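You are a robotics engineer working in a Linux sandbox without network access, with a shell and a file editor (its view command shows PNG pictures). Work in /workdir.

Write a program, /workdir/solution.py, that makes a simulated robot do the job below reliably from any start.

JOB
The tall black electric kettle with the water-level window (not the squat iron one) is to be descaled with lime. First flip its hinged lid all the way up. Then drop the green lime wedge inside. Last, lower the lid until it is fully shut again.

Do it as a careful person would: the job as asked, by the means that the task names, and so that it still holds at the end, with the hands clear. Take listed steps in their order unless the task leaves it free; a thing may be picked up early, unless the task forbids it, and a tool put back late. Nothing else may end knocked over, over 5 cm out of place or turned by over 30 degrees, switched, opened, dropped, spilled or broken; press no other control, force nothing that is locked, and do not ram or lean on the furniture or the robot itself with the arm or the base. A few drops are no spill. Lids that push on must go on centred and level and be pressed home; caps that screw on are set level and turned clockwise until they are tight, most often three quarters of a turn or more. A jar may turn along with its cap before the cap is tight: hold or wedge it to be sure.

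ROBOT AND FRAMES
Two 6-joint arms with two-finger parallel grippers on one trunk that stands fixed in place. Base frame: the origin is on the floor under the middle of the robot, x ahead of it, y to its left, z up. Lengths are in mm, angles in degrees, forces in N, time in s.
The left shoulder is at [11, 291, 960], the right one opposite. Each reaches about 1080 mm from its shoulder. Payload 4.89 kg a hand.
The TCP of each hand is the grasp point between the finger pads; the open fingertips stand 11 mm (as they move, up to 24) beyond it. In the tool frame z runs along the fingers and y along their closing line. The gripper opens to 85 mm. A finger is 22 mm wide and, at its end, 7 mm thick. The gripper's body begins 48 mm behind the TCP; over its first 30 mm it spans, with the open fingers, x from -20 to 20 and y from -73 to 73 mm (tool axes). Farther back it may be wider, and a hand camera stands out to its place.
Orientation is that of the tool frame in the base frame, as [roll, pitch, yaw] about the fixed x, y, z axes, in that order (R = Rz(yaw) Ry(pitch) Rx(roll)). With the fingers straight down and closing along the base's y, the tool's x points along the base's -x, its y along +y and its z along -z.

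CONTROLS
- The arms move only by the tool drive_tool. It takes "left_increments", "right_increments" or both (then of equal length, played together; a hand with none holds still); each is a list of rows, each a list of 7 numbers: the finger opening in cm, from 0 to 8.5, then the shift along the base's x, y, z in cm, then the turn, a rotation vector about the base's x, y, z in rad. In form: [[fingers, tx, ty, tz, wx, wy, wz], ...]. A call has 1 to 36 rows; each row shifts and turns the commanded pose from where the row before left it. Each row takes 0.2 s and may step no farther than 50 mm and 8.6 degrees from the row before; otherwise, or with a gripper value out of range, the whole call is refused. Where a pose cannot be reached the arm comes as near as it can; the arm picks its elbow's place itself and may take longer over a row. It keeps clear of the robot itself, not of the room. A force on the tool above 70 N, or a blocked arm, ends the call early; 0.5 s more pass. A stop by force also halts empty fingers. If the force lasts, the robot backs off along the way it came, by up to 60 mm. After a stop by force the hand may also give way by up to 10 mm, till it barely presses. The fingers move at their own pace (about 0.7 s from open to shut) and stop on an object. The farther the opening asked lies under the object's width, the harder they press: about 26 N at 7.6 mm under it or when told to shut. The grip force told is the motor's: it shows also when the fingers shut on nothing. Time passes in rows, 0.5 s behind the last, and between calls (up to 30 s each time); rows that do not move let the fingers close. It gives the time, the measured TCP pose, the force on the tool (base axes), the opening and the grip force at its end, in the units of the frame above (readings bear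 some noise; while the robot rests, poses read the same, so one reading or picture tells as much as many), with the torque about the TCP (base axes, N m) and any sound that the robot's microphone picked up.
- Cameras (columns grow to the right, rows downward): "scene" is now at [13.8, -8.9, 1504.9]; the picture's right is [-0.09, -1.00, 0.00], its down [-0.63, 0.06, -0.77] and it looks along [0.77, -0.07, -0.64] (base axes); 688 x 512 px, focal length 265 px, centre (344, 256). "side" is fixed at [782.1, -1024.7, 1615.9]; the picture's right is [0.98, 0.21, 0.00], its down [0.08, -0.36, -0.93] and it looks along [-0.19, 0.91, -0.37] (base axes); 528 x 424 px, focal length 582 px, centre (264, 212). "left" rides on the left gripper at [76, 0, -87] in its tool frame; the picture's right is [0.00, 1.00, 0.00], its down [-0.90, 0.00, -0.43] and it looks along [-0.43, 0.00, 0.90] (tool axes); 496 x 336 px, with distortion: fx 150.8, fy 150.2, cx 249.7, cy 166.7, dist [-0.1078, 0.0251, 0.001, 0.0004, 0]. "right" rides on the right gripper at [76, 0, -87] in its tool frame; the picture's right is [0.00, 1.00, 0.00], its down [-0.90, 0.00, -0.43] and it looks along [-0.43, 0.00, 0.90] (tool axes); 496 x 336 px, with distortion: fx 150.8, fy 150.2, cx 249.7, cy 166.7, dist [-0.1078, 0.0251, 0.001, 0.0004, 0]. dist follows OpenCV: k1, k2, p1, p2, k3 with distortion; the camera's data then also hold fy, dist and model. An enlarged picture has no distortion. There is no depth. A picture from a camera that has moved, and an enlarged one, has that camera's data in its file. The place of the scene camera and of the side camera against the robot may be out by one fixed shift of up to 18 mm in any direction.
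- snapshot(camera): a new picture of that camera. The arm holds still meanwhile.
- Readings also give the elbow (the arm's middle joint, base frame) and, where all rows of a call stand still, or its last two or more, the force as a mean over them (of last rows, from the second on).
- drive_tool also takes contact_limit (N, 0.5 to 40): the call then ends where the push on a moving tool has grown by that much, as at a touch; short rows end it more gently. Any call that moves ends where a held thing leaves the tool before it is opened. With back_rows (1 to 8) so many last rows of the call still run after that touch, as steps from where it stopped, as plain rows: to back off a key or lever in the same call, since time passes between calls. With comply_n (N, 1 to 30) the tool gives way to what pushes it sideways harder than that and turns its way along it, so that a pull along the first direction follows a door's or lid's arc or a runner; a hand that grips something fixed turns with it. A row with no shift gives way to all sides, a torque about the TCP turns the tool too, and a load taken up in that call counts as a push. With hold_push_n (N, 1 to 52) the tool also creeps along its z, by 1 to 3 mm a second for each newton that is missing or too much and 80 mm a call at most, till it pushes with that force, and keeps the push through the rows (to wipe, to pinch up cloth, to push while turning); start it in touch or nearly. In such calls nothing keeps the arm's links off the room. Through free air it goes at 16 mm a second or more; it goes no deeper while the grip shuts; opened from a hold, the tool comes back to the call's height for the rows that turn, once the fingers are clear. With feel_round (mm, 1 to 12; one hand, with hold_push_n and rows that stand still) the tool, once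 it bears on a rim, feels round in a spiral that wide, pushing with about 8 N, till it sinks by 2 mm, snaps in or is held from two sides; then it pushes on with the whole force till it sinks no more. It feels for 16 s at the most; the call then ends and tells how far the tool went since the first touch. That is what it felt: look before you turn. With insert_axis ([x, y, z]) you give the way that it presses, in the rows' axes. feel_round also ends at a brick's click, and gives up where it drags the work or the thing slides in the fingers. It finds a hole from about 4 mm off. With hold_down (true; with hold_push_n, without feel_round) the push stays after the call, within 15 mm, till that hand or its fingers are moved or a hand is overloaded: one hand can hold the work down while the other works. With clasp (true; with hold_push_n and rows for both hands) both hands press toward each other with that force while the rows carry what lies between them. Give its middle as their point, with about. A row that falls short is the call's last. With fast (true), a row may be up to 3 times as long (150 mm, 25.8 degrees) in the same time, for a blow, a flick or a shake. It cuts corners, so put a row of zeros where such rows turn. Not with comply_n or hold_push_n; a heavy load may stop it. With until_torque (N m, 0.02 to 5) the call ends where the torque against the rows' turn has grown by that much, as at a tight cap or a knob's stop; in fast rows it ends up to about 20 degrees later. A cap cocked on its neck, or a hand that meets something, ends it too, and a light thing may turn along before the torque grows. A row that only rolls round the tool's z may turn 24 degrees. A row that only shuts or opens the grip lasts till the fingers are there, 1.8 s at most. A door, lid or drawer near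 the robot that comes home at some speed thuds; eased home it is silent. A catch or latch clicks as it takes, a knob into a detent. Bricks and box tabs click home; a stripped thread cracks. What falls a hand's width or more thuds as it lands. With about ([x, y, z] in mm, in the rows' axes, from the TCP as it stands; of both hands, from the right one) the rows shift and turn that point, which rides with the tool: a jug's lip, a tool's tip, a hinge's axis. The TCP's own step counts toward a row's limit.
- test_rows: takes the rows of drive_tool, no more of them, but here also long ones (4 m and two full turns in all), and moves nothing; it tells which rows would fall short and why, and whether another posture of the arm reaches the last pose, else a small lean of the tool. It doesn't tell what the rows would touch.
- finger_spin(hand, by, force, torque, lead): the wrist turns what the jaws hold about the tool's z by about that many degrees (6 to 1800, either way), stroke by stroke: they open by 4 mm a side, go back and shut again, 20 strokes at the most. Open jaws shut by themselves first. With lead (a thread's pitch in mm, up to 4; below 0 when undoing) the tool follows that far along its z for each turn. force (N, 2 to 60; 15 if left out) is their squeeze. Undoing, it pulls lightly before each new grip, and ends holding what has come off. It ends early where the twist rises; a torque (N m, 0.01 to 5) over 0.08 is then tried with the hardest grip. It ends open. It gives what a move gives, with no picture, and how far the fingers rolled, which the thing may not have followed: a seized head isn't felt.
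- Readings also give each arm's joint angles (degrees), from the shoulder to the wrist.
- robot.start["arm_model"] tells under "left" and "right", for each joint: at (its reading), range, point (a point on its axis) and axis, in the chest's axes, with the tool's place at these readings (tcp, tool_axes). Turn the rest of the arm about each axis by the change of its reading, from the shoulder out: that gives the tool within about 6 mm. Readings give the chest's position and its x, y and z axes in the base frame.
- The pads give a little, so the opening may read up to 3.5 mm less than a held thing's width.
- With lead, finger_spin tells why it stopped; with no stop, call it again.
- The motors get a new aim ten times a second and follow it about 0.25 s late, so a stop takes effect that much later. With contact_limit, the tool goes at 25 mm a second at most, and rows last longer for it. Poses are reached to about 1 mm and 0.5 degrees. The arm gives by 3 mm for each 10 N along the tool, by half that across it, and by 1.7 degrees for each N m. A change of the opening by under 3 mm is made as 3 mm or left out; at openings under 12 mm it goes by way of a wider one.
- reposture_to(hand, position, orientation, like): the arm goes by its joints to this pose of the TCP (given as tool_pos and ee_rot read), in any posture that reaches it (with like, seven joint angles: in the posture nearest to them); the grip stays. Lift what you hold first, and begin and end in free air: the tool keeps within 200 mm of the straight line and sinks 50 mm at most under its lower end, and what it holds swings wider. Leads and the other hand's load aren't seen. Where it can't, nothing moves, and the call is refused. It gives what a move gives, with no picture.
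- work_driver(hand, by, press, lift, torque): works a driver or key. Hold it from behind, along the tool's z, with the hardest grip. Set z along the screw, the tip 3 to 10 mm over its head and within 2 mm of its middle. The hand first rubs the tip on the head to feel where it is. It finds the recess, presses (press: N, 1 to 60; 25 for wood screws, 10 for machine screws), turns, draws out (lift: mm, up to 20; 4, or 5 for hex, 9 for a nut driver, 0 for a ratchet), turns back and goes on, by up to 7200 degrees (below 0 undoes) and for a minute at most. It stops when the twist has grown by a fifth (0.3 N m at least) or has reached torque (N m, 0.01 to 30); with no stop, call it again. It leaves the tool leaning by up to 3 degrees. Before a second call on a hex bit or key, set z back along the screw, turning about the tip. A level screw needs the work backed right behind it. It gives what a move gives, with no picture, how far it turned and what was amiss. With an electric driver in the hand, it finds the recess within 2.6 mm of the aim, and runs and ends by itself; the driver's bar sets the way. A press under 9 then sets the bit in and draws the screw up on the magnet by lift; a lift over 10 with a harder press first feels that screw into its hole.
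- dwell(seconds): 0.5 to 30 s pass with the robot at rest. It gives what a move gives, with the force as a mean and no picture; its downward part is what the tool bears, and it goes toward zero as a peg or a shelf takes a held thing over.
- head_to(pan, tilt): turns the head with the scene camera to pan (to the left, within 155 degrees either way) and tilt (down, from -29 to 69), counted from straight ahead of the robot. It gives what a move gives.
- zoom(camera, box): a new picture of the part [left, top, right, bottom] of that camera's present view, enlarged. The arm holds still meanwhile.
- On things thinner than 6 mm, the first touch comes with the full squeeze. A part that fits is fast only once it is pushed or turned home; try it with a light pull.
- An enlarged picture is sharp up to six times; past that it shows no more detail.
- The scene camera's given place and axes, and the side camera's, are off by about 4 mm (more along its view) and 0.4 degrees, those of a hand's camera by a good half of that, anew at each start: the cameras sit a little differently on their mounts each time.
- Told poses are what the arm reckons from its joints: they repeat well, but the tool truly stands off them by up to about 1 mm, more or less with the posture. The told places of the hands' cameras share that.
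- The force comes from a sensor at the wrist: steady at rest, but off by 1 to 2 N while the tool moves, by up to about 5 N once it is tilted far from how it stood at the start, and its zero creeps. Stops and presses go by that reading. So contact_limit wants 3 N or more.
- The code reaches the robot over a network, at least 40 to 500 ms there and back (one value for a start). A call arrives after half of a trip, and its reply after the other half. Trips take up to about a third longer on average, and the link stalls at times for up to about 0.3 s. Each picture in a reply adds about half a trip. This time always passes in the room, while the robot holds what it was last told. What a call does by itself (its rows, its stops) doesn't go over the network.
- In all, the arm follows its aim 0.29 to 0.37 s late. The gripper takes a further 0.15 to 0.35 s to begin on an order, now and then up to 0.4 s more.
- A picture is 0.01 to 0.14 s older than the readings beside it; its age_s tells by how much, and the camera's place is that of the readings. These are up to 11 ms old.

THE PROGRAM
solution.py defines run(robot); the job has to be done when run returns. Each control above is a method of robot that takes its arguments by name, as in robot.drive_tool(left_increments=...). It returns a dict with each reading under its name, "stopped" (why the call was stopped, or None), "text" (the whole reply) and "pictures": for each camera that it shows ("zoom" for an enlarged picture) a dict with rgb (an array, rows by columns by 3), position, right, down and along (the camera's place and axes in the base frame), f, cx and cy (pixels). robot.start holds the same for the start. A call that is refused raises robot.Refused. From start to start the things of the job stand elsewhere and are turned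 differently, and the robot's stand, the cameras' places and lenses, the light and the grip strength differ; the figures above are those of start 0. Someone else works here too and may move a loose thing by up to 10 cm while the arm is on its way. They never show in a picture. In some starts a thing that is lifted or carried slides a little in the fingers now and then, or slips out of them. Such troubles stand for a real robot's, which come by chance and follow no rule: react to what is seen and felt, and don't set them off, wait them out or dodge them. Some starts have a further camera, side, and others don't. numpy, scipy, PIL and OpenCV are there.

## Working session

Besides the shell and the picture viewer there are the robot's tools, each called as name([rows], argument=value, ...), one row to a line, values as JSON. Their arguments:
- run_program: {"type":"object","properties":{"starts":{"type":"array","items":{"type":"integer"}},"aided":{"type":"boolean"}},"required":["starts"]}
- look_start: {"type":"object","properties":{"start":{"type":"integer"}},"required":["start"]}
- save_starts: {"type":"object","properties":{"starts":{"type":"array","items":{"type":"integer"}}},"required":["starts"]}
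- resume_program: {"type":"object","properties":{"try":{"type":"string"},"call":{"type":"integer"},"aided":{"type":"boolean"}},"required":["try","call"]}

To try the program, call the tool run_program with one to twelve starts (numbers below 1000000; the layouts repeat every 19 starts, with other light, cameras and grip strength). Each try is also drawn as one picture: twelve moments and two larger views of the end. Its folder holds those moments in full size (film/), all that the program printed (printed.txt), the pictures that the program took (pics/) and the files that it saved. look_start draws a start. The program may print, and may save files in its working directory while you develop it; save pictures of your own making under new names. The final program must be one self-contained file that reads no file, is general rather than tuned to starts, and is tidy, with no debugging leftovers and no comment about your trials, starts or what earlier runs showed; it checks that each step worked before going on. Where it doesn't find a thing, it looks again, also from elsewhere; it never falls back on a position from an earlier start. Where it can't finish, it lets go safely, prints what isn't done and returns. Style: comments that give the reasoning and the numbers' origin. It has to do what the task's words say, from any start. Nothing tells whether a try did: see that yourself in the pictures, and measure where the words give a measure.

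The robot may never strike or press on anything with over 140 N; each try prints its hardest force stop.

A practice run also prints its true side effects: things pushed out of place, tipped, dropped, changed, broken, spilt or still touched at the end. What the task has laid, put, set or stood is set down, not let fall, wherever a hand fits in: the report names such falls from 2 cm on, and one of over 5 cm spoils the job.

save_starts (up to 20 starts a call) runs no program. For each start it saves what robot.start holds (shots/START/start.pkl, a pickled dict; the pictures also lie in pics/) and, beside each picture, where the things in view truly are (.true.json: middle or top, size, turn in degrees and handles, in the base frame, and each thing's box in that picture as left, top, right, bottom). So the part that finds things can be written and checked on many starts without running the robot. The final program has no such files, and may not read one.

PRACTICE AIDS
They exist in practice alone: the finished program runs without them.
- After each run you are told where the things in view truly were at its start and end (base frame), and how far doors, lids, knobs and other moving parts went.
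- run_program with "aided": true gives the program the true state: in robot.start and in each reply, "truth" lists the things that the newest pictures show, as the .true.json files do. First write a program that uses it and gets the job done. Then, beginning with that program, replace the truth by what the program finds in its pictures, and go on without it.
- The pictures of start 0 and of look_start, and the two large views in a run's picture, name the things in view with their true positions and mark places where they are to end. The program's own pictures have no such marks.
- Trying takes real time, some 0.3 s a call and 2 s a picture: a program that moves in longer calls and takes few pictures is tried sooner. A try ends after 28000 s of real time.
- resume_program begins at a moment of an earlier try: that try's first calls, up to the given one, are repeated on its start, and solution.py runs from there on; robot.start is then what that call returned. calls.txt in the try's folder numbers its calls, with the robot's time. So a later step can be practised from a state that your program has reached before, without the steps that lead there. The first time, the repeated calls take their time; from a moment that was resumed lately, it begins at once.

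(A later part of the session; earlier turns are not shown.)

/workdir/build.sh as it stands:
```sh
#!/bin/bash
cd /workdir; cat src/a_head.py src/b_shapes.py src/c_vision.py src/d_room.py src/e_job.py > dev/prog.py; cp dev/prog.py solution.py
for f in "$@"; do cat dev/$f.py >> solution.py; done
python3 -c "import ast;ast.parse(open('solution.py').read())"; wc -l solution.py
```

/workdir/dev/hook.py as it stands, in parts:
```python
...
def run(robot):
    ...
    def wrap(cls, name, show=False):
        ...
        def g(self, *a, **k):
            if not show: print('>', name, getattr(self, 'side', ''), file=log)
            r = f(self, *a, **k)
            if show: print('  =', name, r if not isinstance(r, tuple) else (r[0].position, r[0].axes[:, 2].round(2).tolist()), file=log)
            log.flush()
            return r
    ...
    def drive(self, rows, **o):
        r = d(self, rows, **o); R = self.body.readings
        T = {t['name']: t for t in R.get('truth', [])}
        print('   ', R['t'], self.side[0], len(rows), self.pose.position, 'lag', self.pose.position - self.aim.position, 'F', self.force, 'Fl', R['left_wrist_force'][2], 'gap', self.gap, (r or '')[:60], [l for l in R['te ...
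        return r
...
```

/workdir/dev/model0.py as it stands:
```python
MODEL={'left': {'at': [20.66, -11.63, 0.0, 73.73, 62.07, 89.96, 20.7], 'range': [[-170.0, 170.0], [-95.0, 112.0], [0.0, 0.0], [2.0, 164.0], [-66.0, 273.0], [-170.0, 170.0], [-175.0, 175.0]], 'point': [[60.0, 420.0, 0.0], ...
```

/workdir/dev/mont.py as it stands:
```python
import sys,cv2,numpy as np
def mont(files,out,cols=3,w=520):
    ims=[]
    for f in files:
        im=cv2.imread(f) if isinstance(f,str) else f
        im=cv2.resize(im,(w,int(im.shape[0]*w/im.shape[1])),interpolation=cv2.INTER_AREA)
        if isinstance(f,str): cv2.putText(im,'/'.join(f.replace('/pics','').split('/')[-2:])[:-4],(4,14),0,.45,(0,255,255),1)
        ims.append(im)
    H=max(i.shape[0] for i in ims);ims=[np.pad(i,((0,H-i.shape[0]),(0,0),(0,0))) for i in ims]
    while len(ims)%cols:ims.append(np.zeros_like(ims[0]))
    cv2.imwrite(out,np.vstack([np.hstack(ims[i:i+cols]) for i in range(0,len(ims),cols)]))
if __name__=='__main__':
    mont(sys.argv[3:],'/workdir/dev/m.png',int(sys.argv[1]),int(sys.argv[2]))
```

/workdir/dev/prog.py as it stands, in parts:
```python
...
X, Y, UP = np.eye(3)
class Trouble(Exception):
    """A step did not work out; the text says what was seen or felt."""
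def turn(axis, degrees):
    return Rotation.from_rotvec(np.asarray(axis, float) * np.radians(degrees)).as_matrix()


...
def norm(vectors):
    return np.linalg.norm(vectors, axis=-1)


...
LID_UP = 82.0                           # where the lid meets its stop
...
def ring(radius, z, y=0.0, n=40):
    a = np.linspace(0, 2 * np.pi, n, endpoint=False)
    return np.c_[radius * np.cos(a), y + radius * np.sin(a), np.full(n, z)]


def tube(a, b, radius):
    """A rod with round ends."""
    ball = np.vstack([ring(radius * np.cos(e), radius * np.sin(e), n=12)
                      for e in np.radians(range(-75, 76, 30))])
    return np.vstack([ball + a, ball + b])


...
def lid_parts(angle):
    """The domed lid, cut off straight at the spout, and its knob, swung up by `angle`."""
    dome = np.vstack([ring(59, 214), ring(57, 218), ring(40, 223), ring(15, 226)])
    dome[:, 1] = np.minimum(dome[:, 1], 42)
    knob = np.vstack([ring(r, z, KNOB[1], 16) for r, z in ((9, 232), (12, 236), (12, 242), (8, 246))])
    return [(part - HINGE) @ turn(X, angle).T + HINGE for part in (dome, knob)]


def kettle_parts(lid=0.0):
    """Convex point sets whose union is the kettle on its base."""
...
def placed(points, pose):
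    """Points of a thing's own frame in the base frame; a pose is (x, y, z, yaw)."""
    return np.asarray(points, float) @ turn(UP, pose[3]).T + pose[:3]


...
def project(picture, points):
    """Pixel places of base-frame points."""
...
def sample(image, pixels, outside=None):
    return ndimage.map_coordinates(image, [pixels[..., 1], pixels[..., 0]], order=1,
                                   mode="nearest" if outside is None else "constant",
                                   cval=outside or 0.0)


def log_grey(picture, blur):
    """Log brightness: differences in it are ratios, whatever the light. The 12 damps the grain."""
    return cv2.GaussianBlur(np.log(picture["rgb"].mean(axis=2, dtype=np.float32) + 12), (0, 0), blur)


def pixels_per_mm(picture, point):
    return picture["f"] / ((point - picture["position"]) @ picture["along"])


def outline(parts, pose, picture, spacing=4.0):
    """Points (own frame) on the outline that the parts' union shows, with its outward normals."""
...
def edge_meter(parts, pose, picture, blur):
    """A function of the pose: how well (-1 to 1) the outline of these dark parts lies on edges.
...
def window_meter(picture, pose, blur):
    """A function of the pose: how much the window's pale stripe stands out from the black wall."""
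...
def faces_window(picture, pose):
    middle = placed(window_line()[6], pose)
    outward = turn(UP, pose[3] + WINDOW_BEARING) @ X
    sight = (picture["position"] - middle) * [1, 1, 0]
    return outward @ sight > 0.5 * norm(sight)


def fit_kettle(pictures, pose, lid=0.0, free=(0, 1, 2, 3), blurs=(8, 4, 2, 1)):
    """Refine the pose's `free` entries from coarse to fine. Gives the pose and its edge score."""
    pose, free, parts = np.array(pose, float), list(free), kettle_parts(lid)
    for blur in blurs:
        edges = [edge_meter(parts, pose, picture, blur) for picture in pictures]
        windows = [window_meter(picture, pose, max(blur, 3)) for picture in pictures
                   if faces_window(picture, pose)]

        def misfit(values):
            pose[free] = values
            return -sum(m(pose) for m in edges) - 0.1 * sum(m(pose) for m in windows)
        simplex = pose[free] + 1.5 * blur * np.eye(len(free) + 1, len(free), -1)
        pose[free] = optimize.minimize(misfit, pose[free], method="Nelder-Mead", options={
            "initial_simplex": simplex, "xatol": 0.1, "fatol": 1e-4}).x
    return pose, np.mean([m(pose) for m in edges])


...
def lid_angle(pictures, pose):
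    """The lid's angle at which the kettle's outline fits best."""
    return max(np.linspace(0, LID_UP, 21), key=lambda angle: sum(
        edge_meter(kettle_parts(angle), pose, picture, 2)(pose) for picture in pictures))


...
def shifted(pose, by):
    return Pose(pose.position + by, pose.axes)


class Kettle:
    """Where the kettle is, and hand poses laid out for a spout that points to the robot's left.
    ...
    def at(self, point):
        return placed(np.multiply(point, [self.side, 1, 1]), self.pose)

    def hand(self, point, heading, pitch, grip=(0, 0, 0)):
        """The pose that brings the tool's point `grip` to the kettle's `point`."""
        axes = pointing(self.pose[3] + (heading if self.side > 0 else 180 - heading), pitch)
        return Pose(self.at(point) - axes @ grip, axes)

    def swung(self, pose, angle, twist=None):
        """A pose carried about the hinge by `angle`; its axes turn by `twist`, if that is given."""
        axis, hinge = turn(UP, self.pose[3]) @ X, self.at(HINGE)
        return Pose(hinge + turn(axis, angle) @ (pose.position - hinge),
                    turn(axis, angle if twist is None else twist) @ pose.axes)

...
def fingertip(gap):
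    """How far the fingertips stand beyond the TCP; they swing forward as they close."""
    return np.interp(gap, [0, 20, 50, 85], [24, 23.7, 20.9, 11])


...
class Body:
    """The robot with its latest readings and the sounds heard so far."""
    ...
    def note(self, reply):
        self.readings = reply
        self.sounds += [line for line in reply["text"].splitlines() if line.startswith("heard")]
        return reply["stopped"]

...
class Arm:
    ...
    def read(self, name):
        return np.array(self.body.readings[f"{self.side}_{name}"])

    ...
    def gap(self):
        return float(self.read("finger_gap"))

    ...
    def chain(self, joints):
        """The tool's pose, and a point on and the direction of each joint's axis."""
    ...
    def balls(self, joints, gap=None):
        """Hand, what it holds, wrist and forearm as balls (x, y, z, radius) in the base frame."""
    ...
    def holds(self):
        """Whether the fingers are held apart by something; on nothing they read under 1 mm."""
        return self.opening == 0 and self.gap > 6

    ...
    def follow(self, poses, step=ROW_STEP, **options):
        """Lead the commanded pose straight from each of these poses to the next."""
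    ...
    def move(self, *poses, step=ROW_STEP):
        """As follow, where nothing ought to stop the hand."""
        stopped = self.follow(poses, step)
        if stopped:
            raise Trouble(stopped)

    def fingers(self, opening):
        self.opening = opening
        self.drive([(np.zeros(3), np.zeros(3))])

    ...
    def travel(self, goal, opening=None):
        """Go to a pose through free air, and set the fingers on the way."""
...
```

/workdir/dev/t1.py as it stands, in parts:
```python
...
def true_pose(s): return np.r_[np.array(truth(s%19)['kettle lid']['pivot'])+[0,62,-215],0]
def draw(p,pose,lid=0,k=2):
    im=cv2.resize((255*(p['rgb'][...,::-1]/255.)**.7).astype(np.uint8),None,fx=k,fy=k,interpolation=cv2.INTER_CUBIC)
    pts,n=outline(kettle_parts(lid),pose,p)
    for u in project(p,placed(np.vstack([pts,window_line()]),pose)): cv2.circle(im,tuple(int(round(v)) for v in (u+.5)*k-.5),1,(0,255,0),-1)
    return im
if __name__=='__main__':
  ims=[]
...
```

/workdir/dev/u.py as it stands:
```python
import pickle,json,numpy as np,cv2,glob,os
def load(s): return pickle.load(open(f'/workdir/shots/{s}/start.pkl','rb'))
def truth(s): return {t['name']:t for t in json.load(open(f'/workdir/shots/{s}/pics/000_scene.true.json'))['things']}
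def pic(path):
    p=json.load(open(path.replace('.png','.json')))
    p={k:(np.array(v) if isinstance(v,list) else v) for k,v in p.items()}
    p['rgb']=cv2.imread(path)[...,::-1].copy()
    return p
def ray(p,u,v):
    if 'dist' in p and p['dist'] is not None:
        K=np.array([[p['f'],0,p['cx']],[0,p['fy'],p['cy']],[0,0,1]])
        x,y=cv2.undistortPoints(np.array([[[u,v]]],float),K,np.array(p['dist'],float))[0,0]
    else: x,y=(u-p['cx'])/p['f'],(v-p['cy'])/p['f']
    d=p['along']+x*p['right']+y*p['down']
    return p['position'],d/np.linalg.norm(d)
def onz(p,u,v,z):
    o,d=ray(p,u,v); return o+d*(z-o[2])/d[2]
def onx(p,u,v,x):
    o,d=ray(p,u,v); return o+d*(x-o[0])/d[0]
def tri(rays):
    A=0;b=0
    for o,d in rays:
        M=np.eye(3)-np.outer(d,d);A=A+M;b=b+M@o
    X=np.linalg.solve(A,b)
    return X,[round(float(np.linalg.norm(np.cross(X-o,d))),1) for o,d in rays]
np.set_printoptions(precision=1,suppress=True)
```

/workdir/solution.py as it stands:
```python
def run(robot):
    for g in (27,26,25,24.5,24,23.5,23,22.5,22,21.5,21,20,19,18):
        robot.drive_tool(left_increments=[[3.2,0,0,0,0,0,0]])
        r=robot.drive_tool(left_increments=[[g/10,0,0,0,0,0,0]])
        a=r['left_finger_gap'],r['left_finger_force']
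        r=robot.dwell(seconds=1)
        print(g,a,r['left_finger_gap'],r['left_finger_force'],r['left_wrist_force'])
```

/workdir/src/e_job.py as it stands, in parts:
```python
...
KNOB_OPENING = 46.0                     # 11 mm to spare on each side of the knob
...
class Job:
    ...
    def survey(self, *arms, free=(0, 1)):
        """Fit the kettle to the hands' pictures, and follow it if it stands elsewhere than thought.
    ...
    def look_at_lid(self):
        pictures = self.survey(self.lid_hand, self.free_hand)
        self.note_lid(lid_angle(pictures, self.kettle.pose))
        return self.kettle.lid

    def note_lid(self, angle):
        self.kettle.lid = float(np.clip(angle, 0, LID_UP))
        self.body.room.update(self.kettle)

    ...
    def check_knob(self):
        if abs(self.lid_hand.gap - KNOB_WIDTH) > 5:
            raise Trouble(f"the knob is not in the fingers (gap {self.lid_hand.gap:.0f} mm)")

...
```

```bash
cd /workdir; cp dev/prog.py solution.py; cat >> solution.py <<'E'

exec(open('/workdir/dev/model0.py').read()) if False else None
E
cat dev/model0.py >> solution.py; cat >> solution.py <<'E'

def run(robot):
    robot.start['arm_model']=MODEL
    b=Body(robot);l=b.left;K=Kettle([770,18,915,0],82)
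    def log(t): print(t,b.readings['t'],l.gap,l.read('finger_force'))
    for g in (30,27,24,21,18,15):
        l.fingers(g);log(g)
        for k in range(2): b.note(robot.dwell(seconds=.5));log('   ')
    l.move(shifted(l.aim,70*UP),step=10);log('up')
    for k in range(3):
        l.travel(K.hand([-140,125,75],-45,90));log('low')
        l.travel(K.hand(turn(UP,-55)@[-205,0,300],-55,30));log('view')
    robot.zoom(camera='left',box=[190,150,310,270])
E
```

```text
(no output)
```

resume_program(try="011_start0", call=57)

```text
start 0: the program ran to its end; ended at 124 s after 26 calls; force stops 0; side effects: lime wedge is still touched; picture: runs/019_start0/film.png
truly, at the start (base frame, mm): kettle lid middle [771.0, 14.0, 1130.0], turned to -0.0 degrees (shut 0.0, open 82.0); lime wedge middle [491.0, 24.0, 928.0], turned -126.0 degrees; kettle middle [770.0, -14.0, 1029.0], turned -90.0 degrees
truly, at the end (base frame, mm): kettle lid middle [773.0, -36.0, 1187.0], turned to 82.0 degrees (shut 0.0, open 82.0); lime wedge middle [658.0, 177.0, 1206.0], turned -56.0 degrees; kettle middle [772.0, -14.0, 1029.0], turned -88.0 degrees; green jar lid middle [940.0, 245.0, 1078.0], turned -104.0 degrees; kettle switch middle [676.0, -41.0, 953.0], turned to 0.0 degrees (shut 0.0, open 14.0); kettle base middle [770.0, 18.0, 926.0], turned -90.0 degrees; darjeeling tea jar middle [940.0, 245.0, 996.0], turned -104.0 degrees; iron kettle handle middle [850.0, 494.0, 1089.0], turned to -0.0 degrees (shut -105.0, open 105.0); right pan grate middle [703.0, 460.0, 928.0], turned -90.0 degrees; burner cap middle [569.0, 464.0, 924.0], turned -90.0 degrees; iron kettle lid middle [850.0, 494.0, 1031.0], turned -90.0 degrees; cooker wall switch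 middle [1018.0, -58.0, 1210.0], slid to 16.0 (shut 0.0, open 16.0); cast iron kettle middle [853.0, 515.0, 989.0], turned 82.0 degrees; burner cap middle [839.0, 474.0, 924.0], turned -90.0 degrees
truly, parts that move: kettle lid turns from 0 (shut) to 82 (open) degrees: -0 at the start, -0 to 82 on the way, 82 at the end; kettle switch turns from 0 (shut) to 14 (open) degrees: 0 at the start, 0 to 0 on the way, 0 at the end; pan drawer slides from 0 (shut) to 400 (open) mm: 0 at the start, 0 to 0 on the way, 0 at the end; large front burner knob turns from 0 (shut) to 170 (open) degrees: 0 at the start, 0 to 0 on the way, 0 at the end; iron kettle handle turns from -105 (shut) to 105 (open) degrees: -0 at the start, -0 to -0 on the way, -0 at the end; cooker wall switch slides from 0 (shut) to 16 (open) mm: 16 at the start, 16 to 16 on the way, 16 at the end
30 85.1 30.0 0.1
    86.2 30.0 0.1
    87.3 30.0 0.0
27 88.9 26.6 0.0
    90.0 26.6 0.1
    91.2 26.6 0.1
24 92.7 24.1 0.3
    93.8 24.1 0.5
    95.0 24.1 0.5
21 96.3 23.3 7.0
    97.5 23.3 6.4
    98.6 23.3 6.4
18 99.7 22.9 13.2
    100.8 22.9 13.7
    102.0 22.9 13.4
15 103.5 22.6 19.2
    104.7 22.6 18.7
    105.8 22.6 19.1
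up 108.1 22.6 19.3
low 111.1 22.6 18.7
view 113.7 21.8 18.5
low 116.2 21.8 18.6
view 118.8 21.8 18.7
low 121.3 21.8 18.0
view 123.9 21.8 18.3
```

```bash
cd /workdir/dev; python3 - <<'E'
from t1 import *
P=lambda n:pic(f'../runs/011_start0/pics/{n}.png')
for a,b,pose in (('019','021',[770,15.5,914.3,2.4]),('129','131',[772,14.3,913,2.4]),('129','131',[770,18,915,3])):
    pose=np.array(pose,float)
    for n in (a,b):
        p=P(n+'_zoom');print(n,faces_window(p,pose),[round(float(window_meter(p,pose,3)(pose+[0,0,0,d])),2) for d in range(-12,13,2)],edge_meter(kettle_parts(),pose,p,1)(pose))
def cr(n,pose,lid=0):
    p=P(n);im=draw(p,pose,lid,3);px=project(p,placed(np.vstack(kettle_parts(lid)),pose))*3
    lo=np.maximum(px.min(0)-40,0).astype(int);hi=(px.max(0)+40).astype(int);return im[lo[1]:hi[1],lo[0]:hi[0]][::-1,::-1].copy()
q=np.array([770,15.5,914.3,2.4])
mont([cr('019_zoom',q),cr('021_zoom',q)],'m.png',2,700);print(P('019_zoom')['rgb'].shape,P('019_zoom')['f'])
E
```

```text
019 True [-1.14, -0.8, -0.39, 0.0, 0.41, 0.77, 0.98, 0.96, 0.69, 0.35, 0.1, -0.27, -0.64] 0.47261184
021 True [-0.97, -0.75, -0.52, -0.25, 0.11, 0.46, 0.62, 0.54, 0.3, 0.01, -0.19, -0.3, -0.44] 0.32021934
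129 True [-1.33, -1.18, -0.81, -0.39, 0.01, 0.42, 0.79, 1.0, 0.99, 0.72, 0.35, 0.09, -0.28] 0.36209238
131 True [-0.71, -0.96, -1.04, -0.97, -0.81, -0.59, -0.29, 0.08, 0.39, 0.53, 0.47, 0.29, 0.07] 0.33584842
129 True [-1.01, -1.29, -1.31, -1.08, -0.67, -0.29, 0.07, 0.5, 0.87, 1.04, 0.92, 0.57, 0.23] 0.23897858
131 True [-0.79, -0.99, -1.03, -0.92, -0.74, -0.51, -0.19, 0.17, 0.44, 0.52, 0.41, 0.21, 0.0] 0.41707438
(331, 496, 3) 197.8
```

View /workdir/dev/m.png

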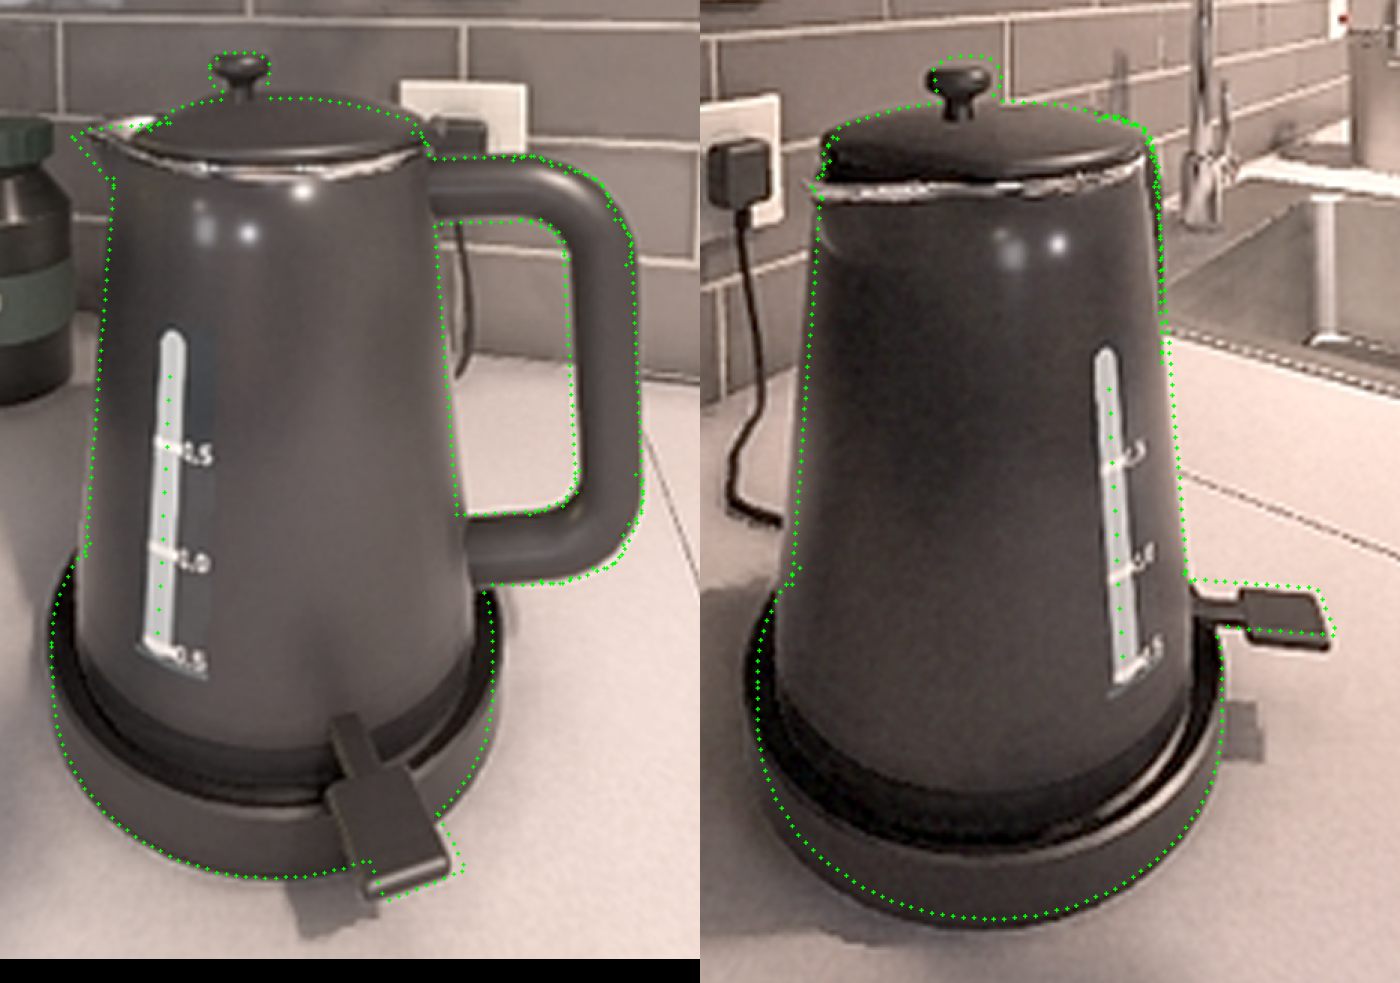

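```bash
cd /workdir; cat > dev/ed.py <<'E'
def rep(name,*pairs):
    f=f'/workdir/src/{name}.py';s=open(f).read()
    for a,b in zip(pairs[::2],pairs[1::2]):
        assert s.count(a)==1,(s.count(a),a)
        s=s.replace(a,b)
    open(f,'w').write(s)
E
cd dev; python3 - <<'E'
from ed import rep
rep('c_vision','''    """The right kettle scores 0.4 or more on its edges, other dark things under 0.25."""
    return score > 0.3 and all(window_meter(picture, pose, 3)(pose) > 0.2
                               for picture in pictures if faces_window(picture, pose))
''','''    """The right kettle scores 0.35 or more on its edges, other dark things under 0.25.

    Its window is nearly twice as bright as its wall, and is sought a little to either side.
    """
    windows = [window_meter(picture, pose, 3) for picture in pictures if faces_window(picture, pose)]
    return score > 0.25 and all(max(meter(pose + [0, 0, 0, yaw]) for yaw in range(-12, 13, 2)) > 0.2
                                for meter in windows)
''')
rep('d_room','''        """Whether the fingers are held apart by something; on nothing they read under 1 mm."""
        return self.opening == 0 and self.gap > 6
''','''        """Whether the fingers press on something. Shut on nothing they press too, but with no gap."""
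        return self.squeeze > 2 and self.gap > 6
''','''    @property
    def force(self):''','''    @property
    def squeeze(self):
        return float(self.read("finger_force"))

    @property
    def force(self):''',
'''        if norm(self.pose.position - self.aim.position) > 2:
            self.follow([self.pose], step=3)
        if opening''','''        self.relax()
        if opening''',
'''    def withdraw(self''','''    def relax(self):
        """Take the load off the hand by commanding the pose that the load has bent it to."""
        if norm(self.pose.position - self.aim.position) > 1.5:
            self.follow([self.pose], step=3)

    def withdraw(self''',
'''        self.move(*[self.chain(joints)[0] for joints in way[1:-1:2]], goal)
''','''        stride = 1 if self.holds() else 2       # half the speed with a load
        self.move(*[self.chain(joints)[0] for joints in way[stride - 1:-1:stride]], goal)
''')
rep('e_job','''            extent = self.kettle.at(list(itertools.product((-105, 105), (-155, 105), (0, 330))))
''','''            extent = placed(np.vstack(kettle_parts() + lid_parts(LID_UP)), self.kettle.pose)
''','''        pictures = self.survey(self.lid_hand, self.free_hand)
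        self.note_lid(lid_angle(pictures, self.kettle.pose))
        return self.kettle.lid
''','''        """The lid's angle as seen. It replaces the angle as felt only where the two are far apart."""
        seen = lid_angle(self.survey(self.lid_hand, self.free_hand), self.kettle.pose)
        if abs(seen - self.kettle.lid) > 10:
            self.note_lid(seen)
        return seen
''','''        self.check_knob()
        return self.kettle.swung(arm.aim, -angle)
''','''        self.check_knob()
        arm.relax()
        if angle < 8:   # closing has centred the hand on the knob, more truly than the cameras could
            across = goal.axes[:, 1]
            self.kettle.pose[:3] += across * ((arm.pose.position - goal.position) @ across)
        return self.kettle.swung(arm.aim, -angle)
''','''            raise Trouble("the lid did not stay up")
        self.note_lid(LID_UP)
''','''            raise Trouble("the lid did not stay up")
''','''        opening = 54.0 if wedge.on_skin else 46.0       # its width and 10 mm on each side
''','',
'''        """The best pose and opening for taking''','''        """The best pose for taking''',
'''fingertip(opening)] for x in (-11, 11)
                                for y in (-opening / 2 - 7, opening / 2 + 7)]) @ axes.T''','''fingertip(OPENING)] for x in (-11, 11)
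                                for y in (-OPENING / 2 - 7, OPENING / 2 + 7)]) @ axes.T''',
'arm.balls(joints, opening)','arm.balls(joints, OPENING)','[0])[1], opening','[0])[1]',
'goal, opening = self.wedge_grip','goal = self.wedge_grip','arm.travel(shifted(goal, back), opening)','arm.travel(shifted(goal, back), OPENING)',
'''fingertip(opening) + 1) * UP))
            arm.fingers(0)
            if not arm.holds():
                raise Trouble("the fingers closed on nothing")
''','''fingertip(OPENING) + 1) * UP))
            arm.fingers(33)
            self.pinch()
''','''    def sees_wedge_in_hand(self):''','''    def pinch(self):
        """Close till the wedge is just firmly held: the full 26 N would crush it.

        The fingers' least step is 3 mm, and each such step adds about 6 N.
        """
        arm = self.free_hand
        while arm.squeeze < 9:
            if arm.gap < 14:
                raise Trouble("the fingers closed on nothing")
            arm.fingers(arm.opening - 3)
            self.body.note(self.body.robot.dwell(seconds=0.5))

    def sees_wedge_in_hand(self):''','''        if not (self.free_hand.holds() and self.sees_wedge_in_hand()):
            raise Trouble("the wedge is not in the fingers")
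''','''        """See that the wedge is still there, and close up if it has slid to a thinner part."""
        if not (self.free_hand.holds() and self.sees_wedge_in_hand()):
            raise Trouble("the wedge is not in the fingers")
        self.pinch()
''','KNOB_OPENING = 46.0                     # 11 mm to spare on each side of the knob','OPENING = 48.0                          # about 10 mm to spare on each side of knob or wedge',
'opening=KNOB_OPENING)\n        if','opening=OPENING)\n        if','withdraw(opening=KNOB_OPENING)','withdraw(opening=OPENING)','opening=54','opening=OPENING',
'if self.look_at_lid() > 6:','if self.look_at_lid() > 10:')
E
sed -i "s/if show: print('  =', name, r if not isinstance(r, tuple) else (r\[0\].position, r\[0\].axes\[:, 2\].round(2).tolist()), file=log)/if show: print('  =', name, r if not isinstance(r, tuple) else (r.position, r.axes[:, 2].round(2).tolist()), file=log)/; s/'gap', self.gap,/'gap', self.gap, self.squeeze,/" hook.py; cd ..; ./build.sh hook
```

```text
1028 solution.py
```

run_program(starts=[0,17,9,11,2,4], aided=true)

```text
start 0: the program ran to its end; ended at 236 s after 147 calls; force stops 0; side effects: none; picture: runs/020_start0/film.png
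truly, at the start (base frame, mm): kettle lid middle [771.0, 14.0, 1130.0], turned to -0.0 degrees (shut 0.0, open 82.0); lime wedge middle [491.0, 24.0, 928.0], turned -126.0 degrees; kettle middle [770.0, -14.0, 1029.0], turned -90.0 degrees
truly, at the end (base frame, mm): kettle lid middle [769.0, 16.0, 1130.0], turned to -0.0 degrees (shut 0.0, open 82.0); lime wedge middle [770.0, -27.0, 958.0], turned -15.0 degrees; kettle middle [770.0, -12.0, 1029.0], turned -87.0 degrees; burner cap middle [569.0, 464.0, 924.0], turned -90.0 degrees; large front burner knob middle [346.0, 390.0, 803.0], turned to 0.0 degrees (shut 0.0, open 170.0)
truly, parts that move: kettle lid turns from 0 (shut) to 82 (open) degrees: -0 at the start, -0 to 82 on the way, -0 at the end; large front burner knob turns from 0 (shut) to 170 (open) degrees: 0 at the start, 0 to 0 on the way, 0 at the end; kettle switch turns from 0 (shut) to 14 (open) degrees: 0 at the start, 0 to 0 on the way, 0 at the end; cooker wall switch slides from 0 (shut) to 16 (open) mm: 16 at the start, 16 to 16 on the way, 16 at the end; iron kettle handle turns from -105 (shut) to 105 (open) degrees: -0 at the start, -0 to -0 on the way, -0 at the end; pan drawer slides from 0 (shut) to 400 (open) mm: 0 at the start, 0 to 0 on the way, 0 at the end
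kettle at [769.1  15.5 914.5   2.7]
done: find the kettle
spout felt -1.5 mm from where it was seen
done: flip the lid up
drop the wedge in: stopped in row 14 (left hand): the held thing left the tool; the commanded pose is now the measured one
done: drop the wedge in
lid pressed with 18 N, a click
done: shut the lid
done: clear the hands

start 17: the program ran to its end; ended at 203 s after 122 calls; force stops 0; side effects: none; picture: runs/020_start17/film.png
truly, at the start (base frame, mm): kettle lid middle [871.0, -36.0, 1130.0], turned to -0.0 degrees (shut 0.0, open 82.0); lime wedge middle [886.0, 109.0, 928.0], turned 142.0 degrees; kettle middle [870.0, -64.0, 1029.0], turned -90.0 degrees
truly, at the end (base frame, mm): kettle lid middle [872.0, -35.0, 1130.0], turned to -0.0 degrees (shut 0.0, open 82.0); lime wedge middle [880.0, -35.0, 958.0], turned 117.0 degrees; kettle middle [873.0, -63.0, 1029.0], turned -86.0 degrees; large front burner knob middle [446.0, 340.0, 803.0], turned to 0.0 degrees (shut 0.0, open 170.0); burner cap middle [669.0, 414.0, 924.0], turned -90.0 degrees
truly, parts that move: kettle lid turns from 0 (shut) to 82 (open) degrees: -0 at the start, -0 to 82 on the way, -0 at the end; large front burner knob turns from 0 (shut) to 170 (open) degrees: 0 at the start, 0 to 0 on the way, 0 at the end; kettle switch turns from 0 (shut) to 14 (open) degrees: 0 at the start, 0 to 0 on the way, 0 at the end; cooker wall switch slides from 0 (shut) to 16 (open) mm: 16 at the start, 16 to 16 on the way, 16 at the end; iron kettle handle turns from -105 (shut) to 105 (open) degrees: -0 at the start, -0 to -0 on the way, -0 at the end; pan drawer slides from 0 (shut) to 400 (open) mm: 0 at the start, 0 to 0 on the way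, 0 at the end
kettle at [870.3 -32.4 910.4   4.7]
done: find the kettle
spout felt +5.1 mm from where it was seen
done: flip the lid up
done: drop the wedge in
lid pressed with 17 N, a click
done: shut the lid
done: clear the hands

start 9: the program ran to its end; ended at 187 s after 112 calls; force stops 0; side effects: none; picture: runs/020_start9/film.png
truly, at the start (base frame, mm): kettle lid middle [820.0, -86.0, 1130.0], turned to -0.0 degrees (shut 0.0, open 82.0); lime wedge middle [683.0, 166.0, 928.0], turned 166.0 degrees; kettle middle [820.0, -114.0, 1029.0], turned -90.0 degrees
truly, at the end (base frame, mm): kettle lid middle [820.0, -86.0, 1130.0], turned to -0.0 degrees (shut 0.0, open 82.0); lime wedge middle [845.0, -47.0, 950.0], turned 171.0 degrees; kettle middle [820.0, -114.0, 1029.0], turned -89.0 degrees; burner cap middle [619.0, 364.0, 924.0], turned -90.0 degrees; large front burner knob middle [396.0, 290.0, 803.0], turned to 0.0 degrees (shut 0.0, open 170.0); kettle burner knob middle [396.0, 517.0, 803.0], turned to 0.0 degrees (shut 0.0, open 170.0)
truly, parts that move: kettle lid turns from 0 (shut) to 82 (open) degrees: -0 at the start, -0 to 82 on the way, -0 at the end; large front burner knob turns from 0 (shut) to 170 (open) degrees: 0 at the start, 0 to 0 on the way, 0 at the end; kettle burner knob turns from 0 (shut) to 170 (open) degrees: 0 at the start, 0 to 0 on the way, 0 at the end; kettle switch turns from 0 (shut) to 14 (open) degrees: 0 at the start, 0 to 0 on the way, 0 at the end; cooker wall switch slides from 0 (shut) to 16 (open) mm: 16 at the start, 16 to 16 on the way, 16 at the end; iron kettle handle turns from -105 (shut) to 105 (open) degrees: -0 at the start, -0 to -0 on the way,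 -0 at the end; pan drawer slides from 0 (shut) to 400 (open) mm: 0 at the start, 0 to 0 on the way, 0 at the end
kettle at [818.8 -81.9 913.3   0.6]
done: find the kettle
spout felt +3.0 mm from where it was seen
done: flip the lid up
done: drop the wedge in
lid pressed with 16 N, a click
done: shut the lid
done: clear the hands

start 11: the program ran to its end; ended at 205 s after 123 calls; force stops 0; side effects: none; picture: runs/020_start11/film.png
truly, at the start (base frame, mm): kettle lid middle [821.0, 14.0, 1130.0], turned to -0.0 degrees (shut 0.0, open 82.0); lime wedge middle [517.0, 268.0, 928.0], turned -94.0 degrees; kettle middle [820.0, -14.0, 1029.0], turned -90.0 degrees
truly, at the end (base frame, mm): kettle lid middle [819.0, 13.0, 1130.0], turned to -0.0 degrees (shut 0.0, open 82.0); lime wedge middle [807.0, -24.0, 958.0], turned -90.0 degrees; kettle middle [820.0, -15.0, 1029.0], turned -85.0 degrees; burner cap middle [619.0, 464.0, 924.0], turned -90.0 degrees; large front burner knob middle [396.0, 390.0, 803.0], turned to 0.0 degrees (shut 0.0, open 170.0)
truly, parts that move: kettle lid turns from 0 (shut) to 82 (open) degrees: -0 at the start, -0 to 82 on the way, -0 at the end; large front burner knob turns from 0 (shut) to 170 (open) degrees: 0 at the start, 0 to 0 on the way, 0 at the end; kettle switch turns from 0 (shut) to 14 (open) degrees: 0 at the start, 0 to 0 on the way, 0 at the end; cooker wall switch slides from 0 (shut) to 16 (open) mm: 16 at the start, 16 to 16 on the way, 16 at the end; iron kettle handle turns from -105 (shut) to 105 (open) degrees: -0 at the start, -0 to -0 on the way, -0 at the end; pan drawer slides from 0 (shut) to 400 (open) mm: 0 at the start, 0 to 0 on the way, 0 at the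 end; kettle burner knob turns from 0 (shut) to 170 (open) degrees: 0 at the start, 0 to 0 on the way, 0 at the end
kettle at [818.4  17.4 909.9   5.6]
done: find the kettle
spout felt +5.6 mm from where it was seen
done: flip the lid up
done: drop the wedge in
lid pressed with 23 N, a click
done: shut the lid
done: clear the hands

start 2: the program ran to its end; ended at 191 s after 114 calls; force stops 0; side effects: none; picture: runs/020_start2/film.png
truly, at the start (base frame, mm): kettle lid middle [771.0, 15.0, 1130.0], turned to -0.0 degrees (shut 0.0, open 82.0); lime wedge middle [752.0, 225.0, 928.0], turned -136.0 degrees; kettle middle [770.0, -13.0, 1029.0], turned -90.0 degrees
truly, at the end (base frame, mm): kettle lid middle [770.0, 16.0, 1130.0], turned to -0.0 degrees (shut 0.0, open 82.0); lime wedge middle [810.0, 31.0, 958.0], turned 176.0 degrees; kettle middle [771.0, -12.0, 1029.0], turned -86.0 degrees; burner cap middle [569.0, 464.0, 924.0], turned -90.0 degrees; large front burner knob middle [346.0, 390.0, 803.0], turned to 0.0 degrees (shut 0.0, open 170.0)
truly, parts that move: kettle lid turns from 0 (shut) to 82 (open) degrees: -0 at the start, -0 to 82 on the way, -0 at the end; large front burner knob turns from 0 (shut) to 170 (open) degrees: 0 at the start, 0 to 0 on the way, 0 at the end; kettle switch turns from 0 (shut) to 14 (open) degrees: 0 at the start, 0 to 0 on the way, 0 at the end; cooker wall switch slides from 0 (shut) to 16 (open) mm: 16 at the start, 16 to 16 on the way, 16 at the end; iron kettle handle turns from -105 (shut) to 105 (open) degrees: -0 at the start, -0 to -0 on the way, -0 at the end; pan drawer slides from 0 (shut) to 400 (open) mm: 0 at the start, 0 to 0 on the way, 0 at the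 end
kettle at [768.3  15.3 911.8   4.7]
done: find the kettle
spout felt +2.8 mm from where it was seen
done: flip the lid up
done: drop the wedge in
lid pressed with 18 N, a click
done: shut the lid
done: clear the hands

start 4: the program ran to its end; ended at 253 s after 142 calls; force stops 0; side effects: none; picture: runs/020_start4/film.png
truly, at the start (base frame, mm): kettle lid middle [870.0, -86.0, 1130.0], turned to -0.0 degrees (shut 0.0, open 82.0); lime wedge middle [682.0, 65.0, 928.0], turned -107.0 degrees; kettle middle [870.0, -114.0, 1029.0], turned -90.0 degrees
truly, at the end (base frame, mm): kettle lid middle [872.0, -87.0, 1130.0], turned to -0.0 degrees (shut 0.0, open 82.0); lime wedge middle [862.0, -130.0, 950.0], turned -47.0 degrees; kettle middle [872.0, -115.0, 1029.0], turned -89.0 degrees; burner cap middle [669.0, 364.0, 924.0], turned -90.0 degrees; large front burner knob middle [446.0, 290.0, 803.0], turned to 0.0 degrees (shut 0.0, open 170.0); kettle burner knob middle [446.0, 517.0, 803.0], turned to 0.0 degrees (shut 0.0, open 170.0)
truly, parts that move: kettle lid turns from 0 (shut) to 82 (open) degrees: -0 at the start, -0 to 82 on the way, -0 at the end; large front burner knob turns from 0 (shut) to 170 (open) degrees: 0 at the start, 0 to 0 on the way, 0 at the end; kettle burner knob turns from 0 (shut) to 170 (open) degrees: 0 at the start, 0 to 0 on the way, 0 at the end; kettle switch turns from 0 (shut) to 14 (open) degrees: 0 at the start, 0 to 0 on the way, 0 at the end; cooker wall switch slides from 0 (shut) to 16 (open) mm: 16 at the start, 16 to 16 on the way, 16 at the end; iron kettle handle turns from -105 (shut) to 105 (open) degrees: -0 at the start, -0 to -0 on the way, -0 at the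 end; pan drawer slides from 0 (shut) to 400 (open) mm: 0 at the start, 0 to 0 on the way, 0 at the end
kettle at [870.3 -84.2 914.7   1. ]
done: find the kettle
spout felt +0.5 mm from where it was seen
done: flip the lid up
drop the wedge in: the wedge is no longer under the hand
drop the wedge in: the wedge is no longer under the hand
done: drop the wedge in
lid pressed with 17 N, a click
done: shut the lid
done: clear the hands
```

```bash
cd /workdir; cat > dev/lg.sh <<'E'
#!/bin/bash
# lg.sh run from to
sed -E 's/array//g; s/np.float(64|32)//g; s/ +/ /g; s/\[ /[/g; s/lag \[[^]]*\] //; s/Fl [-0-9.]+ //; s/Wedge\(pose=//; s/([0-9]\.[0-9][0-9])[0-9]+/\1/g; s/stopped in row [0-9]+ \((left|right) hand\)/STOP/' /workdir/runs/$1/log.txt | awk -v a="$2" -v b="$3" '$0~a{on=1} on&&$0~b{exit} on' | sed -E 's/ \[\]//; s/ [-0-9.]+ \[[-0-9., ]+\] [0-9]+$//' | cut -c1-150
E
chmod +x dev/lg.sh; dev/lg.sh 020_start0 pick_wedge shut_lid | head -62; echo; dev/lg.sh 020_start4 search_wedge carry_wedge | grep -v " [lr] [0-9]"
```

```text
> pick_wedge 
 = wedge_grip (([484.4, 21.7, 934.1]), [-0.0, -0.0, -1.0])
 79.0 l 26 [485. 21.8 1003.8] F [0.8 0.4 0.7] gap 48.1 0.0
 ~ find_wedge ([489.2, 22.6, 913. , 52.6]), on_skin=False, misfit=(3.60))
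 = wedge_grip (([489.2, 22.6, 934.1]), [-0.0, -0.0, -1.0])
 80.3 l 1 [488.9 22.5 1005.1] F [0.5 -0.3 0.8] gap 48.1 0.0
 ~ find_wedge ([488.7, 22.5, 913. , 53.6]), on_skin=False, misfit=(3.79))
 85.3 l 21 [489.8 22.3 936.5] F [0.9 -0.3 1.4] gap 48.1 0.0 STOP: the force on the tool changed
 = approach -2.38
 86.2 l 1 [489.9 22.2 939.4] F [0.4 0.1 0.7] gap 48.1 0.1
 87.6 l 1 [489.9 22.2 939.4] F [0.7 -0.2 0.3] gap 32.9 0.1
 89.1 l 1 [490. 22.2 939.5] F [1. -0.1 0.5] gap 30.0 0.1
 91.8 l 1 [490. 22.2 939.5] F [0.7 -0.5 0. ] gap 26.6 0.1
 94.5 l 1 [489.9 22.2 939.8] F [0.1 0.1 0.6] gap 24.1 0.6
 97.0 l 1 [489.9 22.4 940. ] F [0. -0.2 1. ] gap 23.3 6.1
 99.4 l 1 [489.9 22.3 939.9] F [0.4 -0.1 0.4] gap 22.9 13.9
 102.9 l 8 [489. 22.8 1010.1] F [0.3 0.2 0.1] gap 21.5 11.2
 = sees_wedge_in_hand True
> carry_wedge 
 106.5 l 24 [569.1 81.6 998.6] F [0.2 -0.2 0.8] gap 16.3 0.0 STOP: the held thing left the tool;
> let_go 
> search_wedge 
> park 
 110.5 l 16 [350.5 399.8 1220.5] F [-0.3 -0.3 0.5] gap 16.3 0.1
 111.5 r 1 [350.4 -400. 1220.7] F [0.1 0.3 -0.1] gap 85.1 0.1
 ~ find_wedge ([608.9, 75.2, 913. , 135.4]), on_skin=False, misfit=(2.59))
 ~ find_wedge ([605.2, 74.8, 913. , 125.2]), on_skin=False, misfit=(0.83))
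> pick_wedge 
 = wedge_grip (([577.3, 71.3, 934.1]), [0.0, -0.0, -1.0])
 117.6 l 18 [577.2 72.1 1003.9] F [0.2 0.5 0.9] gap 48.5 0.1
 ~ find_wedge ([581.2, 69.3, 913. , 125.7]), on_skin=False, misfit=(2.28))
 = wedge_grip (([581.2, 69.3, 934.1]), [0.0, -0.0, -1.0])
 118.9 l 1 [581.2 69.2 1004. ] F [-0.1 -0.3 0.8] gap 48.5 0.2
 ~ find_wedge ([581.3, 69.4, 913. , 124.3]), on_skin=False, misfit=(2.25))
 123.9 l 21 [581.8 68.5 936.2] F [0.3 0.6 2. ] gap 48.5 0.1 STOP: the force on the tool changed
 = approach -2.08
 124.9 l 1 [581.3 68.7 939.3] F [0.6 -0.1 0.1] gap 48.5 0.0
 126.2 l 1 [581.3 68.7 939.4] F [0.3 -0.1 -0.1] gap 32.6 0.1
 127.8 l 1 [581.3 68.7 939.4] F [0.5 -0.2 0. ] gap 29.6 0.0
 130.5 l 1 [581.3 68.6 939.4] F [0.8 0.4 0.2] gap 26.3 0.0
 133.2 l 1 [581.3 68.6 939.4] F [0.5 -0.2 0. ] gap 24.1 0.4
 135.7 l 1 [581.3 68.7 939.5] F [0.9 -0.1 0. ] gap 23.3 7.2
 137.9 l 1 [581.3 68.6 939.4] F [0.9 -0.1 -0.1] gap 22.9 13.2
 141.4 l 8 [581.3 68.9 1009.8] F [0.7 0.4 -0.3] gap 22.9 13.9
 = sees_wedge_in_hand True
> carry_wedge 
 143.2 l 4 [622.8 137. 987.4] F [-0.4 -0.2 0.3] gap 22.9 12.9
> survey 
 147.6 l 18 [643. 181.4 1213.4] F [-2.3 -0.8 -1.4] gap 22.9 13.5
 ~ fit_kettle (([770.7, 19.2, 913. , 2.7]), (0.41))
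 = sees_wedge_in_hand True
 151.0 l 10 [761.8 28.9 1176.1] F [-2.8 0. -0.8] gap 22.9 13.5
 154.5 l 14 [761.4 30.1 1126.9] F [-2.6 -0.8 -0.9] gap 22.9 13.9
 = approach -0.84
 155.9 l 1 [761.4 30.1 1126.9] F [-2.5 -0.9 -0.8] gap 44.0 0.1 ['heard: thud']
 157.8 l 6 [761.4 29.9 1176.3] F [-1.7 0. -2.2] gap 44.0 0.0
> search_wedge 
> park 
 163.8 l 26 [349.8 399.8 1220.2] F [0.8 0.1 0.3] gap 44.0 0.1
 164.7 r 1 [350.3 -399.9 1220.6] F [-0.4 0.3 0.3] gap 85.1 0.0
 ~ find_wedge None
 ~ find_wedge None

> search_wedge 
> park 
 ~ find_wedge ([707.5, 75.6, 915.1, 64.6]), on_skin=False, misfit=(2.48))
 ~ find_wedge ([704.2, 72.6, 915.1, 71.5]), on_skin=False, misfit=(0.79))
> pick_wedge 
 = wedge_grip (([666.5, 68.8, 936.2]), [-0.0, -0.0, -1.0])
 ~ find_wedge ([679.3, 62.3, 915.1, 75.1]), on_skin=False, misfit=(3.44))
 = wedge_grip (([679.3, 62.3, 936.2]), [-0.0, -0.0, -1.0])
 ~ find_wedge None
> let_go 
> search_wedge 
> park 
 ~ find_wedge ([707.9, 75.7, 915.1, 60.3]), on_skin=False, misfit=(2.68))
 ~ find_wedge ([704.2, 72.6, 915.1, 71.4]), on_skin=False, misfit=(0.79))
> pick_wedge 
 = wedge_grip (([666.5, 68.8, 936.2]), [-0.0, -0.0, -1.0])
 ~ find_wedge ([679.2, 62.8, 915.1, 75. ]), on_skin=False, misfit=(3.55))
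 = wedge_grip (([679.2, 62.8, 936.2]), [-0.0, -0.0, -1.0])
 ~ find_wedge None
> let_go 
> search_wedge 
> park 
 ~ find_wedge ([707.9, 75.4, 915.1, 62.4]), on_skin=False, misfit=(2.66))
 ~ find_wedge ([704.2, 72.6, 915.1, 71.5]), on_skin=False, misfit=(0.79))
> pick_wedge 
 = wedge_grip (([666.5, 68.8, 936.2]), [-0.0, -0.0, -1.0])
 ~ find_wedge ([679.5, 62.3, 915.1, 75.1]), on_skin=False, misfit=(3.49))
 = wedge_grip (([679.5, 62.3, 936.2]), [-0.0, -0.0, -1.0])
 ~ find_wedge ([679.7, 62.2, 915.1, 74.9]), on_skin=False, misfit=(3.65))
 = approach -0.78
 = sees_wedge_in_hand True
```

```bash
cd /workdir/dev; cat > tune.py <<'E'
from t1 import *
import pickle
def views(run):
    s=int(run.split('start')[1]);P=[pic(f) for f in sorted(glob.glob(f'../runs/{run}/pics/*zoom.png'))]
    return s,P
def is_hand(p): return p['position'][0]>200
names='r0 r1 baser baseh swb swr0 swr1 sww swz tr h1y h1z h2y h2z h3y h3z h4y h4z h5y h5z h6y h6z h7y h7z h8y h8z spy spz domez knobz'.split()
x0=np.array([78,60.5,88,22,210,80,127,12,38,12,-62,195,-98,198,-114,193,-122,178,-129,84,-123,67,-108,59,-76,53,81,185,0,0],float)
def parts(x):
    r0,r1,br,bh,swb,s0,s1,sw,sz,tr=x[:10];g=np.c_[np.zeros(8),x[10:26].reshape(8,2)];spy,spz,dz,kz=x[26:]
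    base=np.vstack([ring(br,0),ring(br,bh)]);body=np.vstack([ring(r0,16),ring(r1,RIM)])
    spout=np.array([[-8,spy,RIM],[8,spy,RIM],[-30,52,RIM],[30,52,RIM],[0,62,spz]])
    switch=np.array([[a,b,sz+c] for a in(90,s1) for b in(-sw,sw) for c in (-2,2)])@turn(UP,swb).T
    d,k=lid_parts(0)
    return [base,body,spout,switch,*[tube(a,b,tr) for a,b in zip(g,g[1:])],d+dz*UP,k+kz*UP]
if __name__=='__main__':
    D=[]
    for run in sorted(glob.glob('../runs/020_*')):
        s,P=views(run[8:]);H=[p for p in P if is_hand(p)][:2]
        for p in H: D.append([p,true_pose(s).astype(float),true_pose(s).astype(float)])
    def meter(p,pose,x,blur,grey):
        pts,n=outline(parts(x),pose,p);w=max(.8,blur*pixels_per_mm(p,pose[:3]+120*UP))
        px=project(p,placed(pts,pose));st=sample(grey,px+w*n)-sample(grey,px-w*n);return np.mean(st/(abs(st)+.25))
    x=x0.copy()
    for it,blur in enumerate((2,1.5,1,1)):
        for d in D:
            p,pose,tp=d
            for b in ((4,2,blur) if it==0 else (blur,)):
                m=edge_meter(parts(x),pose,p,b)
                pose[:3]=optimize.minimize(lambda v:-m(np.r_[v,0])+.0008*np.sum((v-tp[:3])**2),pose[:3],method='Nelder-Mead',options={'initial_simplex':pose[:3]+2*np.eye(4,3,-1),'xatol':.05,'fatol':1e-5}).x
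        G=[log_grey(d[0],max(.8,blur*pixels_per_mm(d[0],d[1][:3]+120*UP))) for d in D]
        f=lambda x:np.mean([meter(d[0],d[1],x,blur,g) for d,g in zip(D,G)])
        best=f(x)
        for i in [i for i in range(len(x)) if i not in(5,10,24)]:
            for st in (1,-1):
                for k in range(4):
                    y=x.copy();y[i]+=st*(1 if it<2 else .5);v=f(y)
                    if v>best+1e-4:x,best=y,v
                    else:break
        print(it,round(best,3),np.mean([d[1]-d[2] for d in D],0),np.std([d[1]-d[2] for d in D],0))
    print({n:(float(b),float(b-a)) for n,a,b in zip(names,x0,x) if a!=b})
    print('window',[max(np.arange(-10,10,.5),key=lambda a:window_meter(d[0],d[1],2)(d[1]+[0,0,0,a])).item() for d in D])
    print([ (d[1]-d[2])[:3].round(1).tolist() for d in D])
E
time python3 tune.py
```

```text
0 0.536 [-0.6 -0.7 -1.4  0. ] [2.  0.9 1.4 0. ]
1 0.514 [-0.5 -1.1 -1.7  0. ] [2.2 1.  1.5 0. ]
2 0.483 [-0.6 -1.2 -1.5  0. ] [2.3 1.  1.6 0. ]
3 0.484 [-0.6 -1.3 -1.4  0. ] [2.3 1.1 1.6 0. ]
{'r0': (79.5, 1.5), 'r1': (59.0, -1.5), 'baser': (89.0, 1.0), 'baseh': (25.5, 3.5), 'swb': (210.5, 0.5), 'swr1': (125.5, -1.5), 'sww': (11.5, -0.5), 'swz': (38.5, 0.5), 'tr': (11.0, -1.0), 'h1z': (195.5, 0.5), 'h2y': (-97.5, 0.5), 'h3y': (-112.0, 2.0), 'h3z': (194.0, 1.0), 'h4y': (-123.0, -1.0), 'h5y': (-128.0, 1.0), 'h5z': (85.0, 1.0), 'h6y': (-120.0, 3.0), 'h6z': (68.5, 1.5), 'h7y': (-106.5, 1.5), 'h7z': (60.5, 1.5), 'h8z': (53.5, 0.5), 'spy': (78.5, -2.5), 'spz': (183.5, -1.5), 'knobz': (-1.5, -1.5)}
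window [3.5, 6.0, 3.5, 6.5, 3.5, 6.0, 4.0, 5.5, 3.5, 6.5, 3.5, 6.0]
[[-0.9, -2.6, 1.2], [0.9, 0.2, -0.8], [0.2, -0.9, -0.0], [-2.3, -0.2, -3.3], [1.7, 0.6, -4.4], [-0.5, -1.2, -2.6], [2.4, -2.5, -1.5], [-1.4, -2.0, -2.6], [-4.0, -1.5, -0.2], [1.6, -2.9, -0.4], [-5.8, -0.7, -0.2], [0.4, -1.3, -2.4]]
real	0m13.039s
user	0m12.978s
sys	0m0.091s
```

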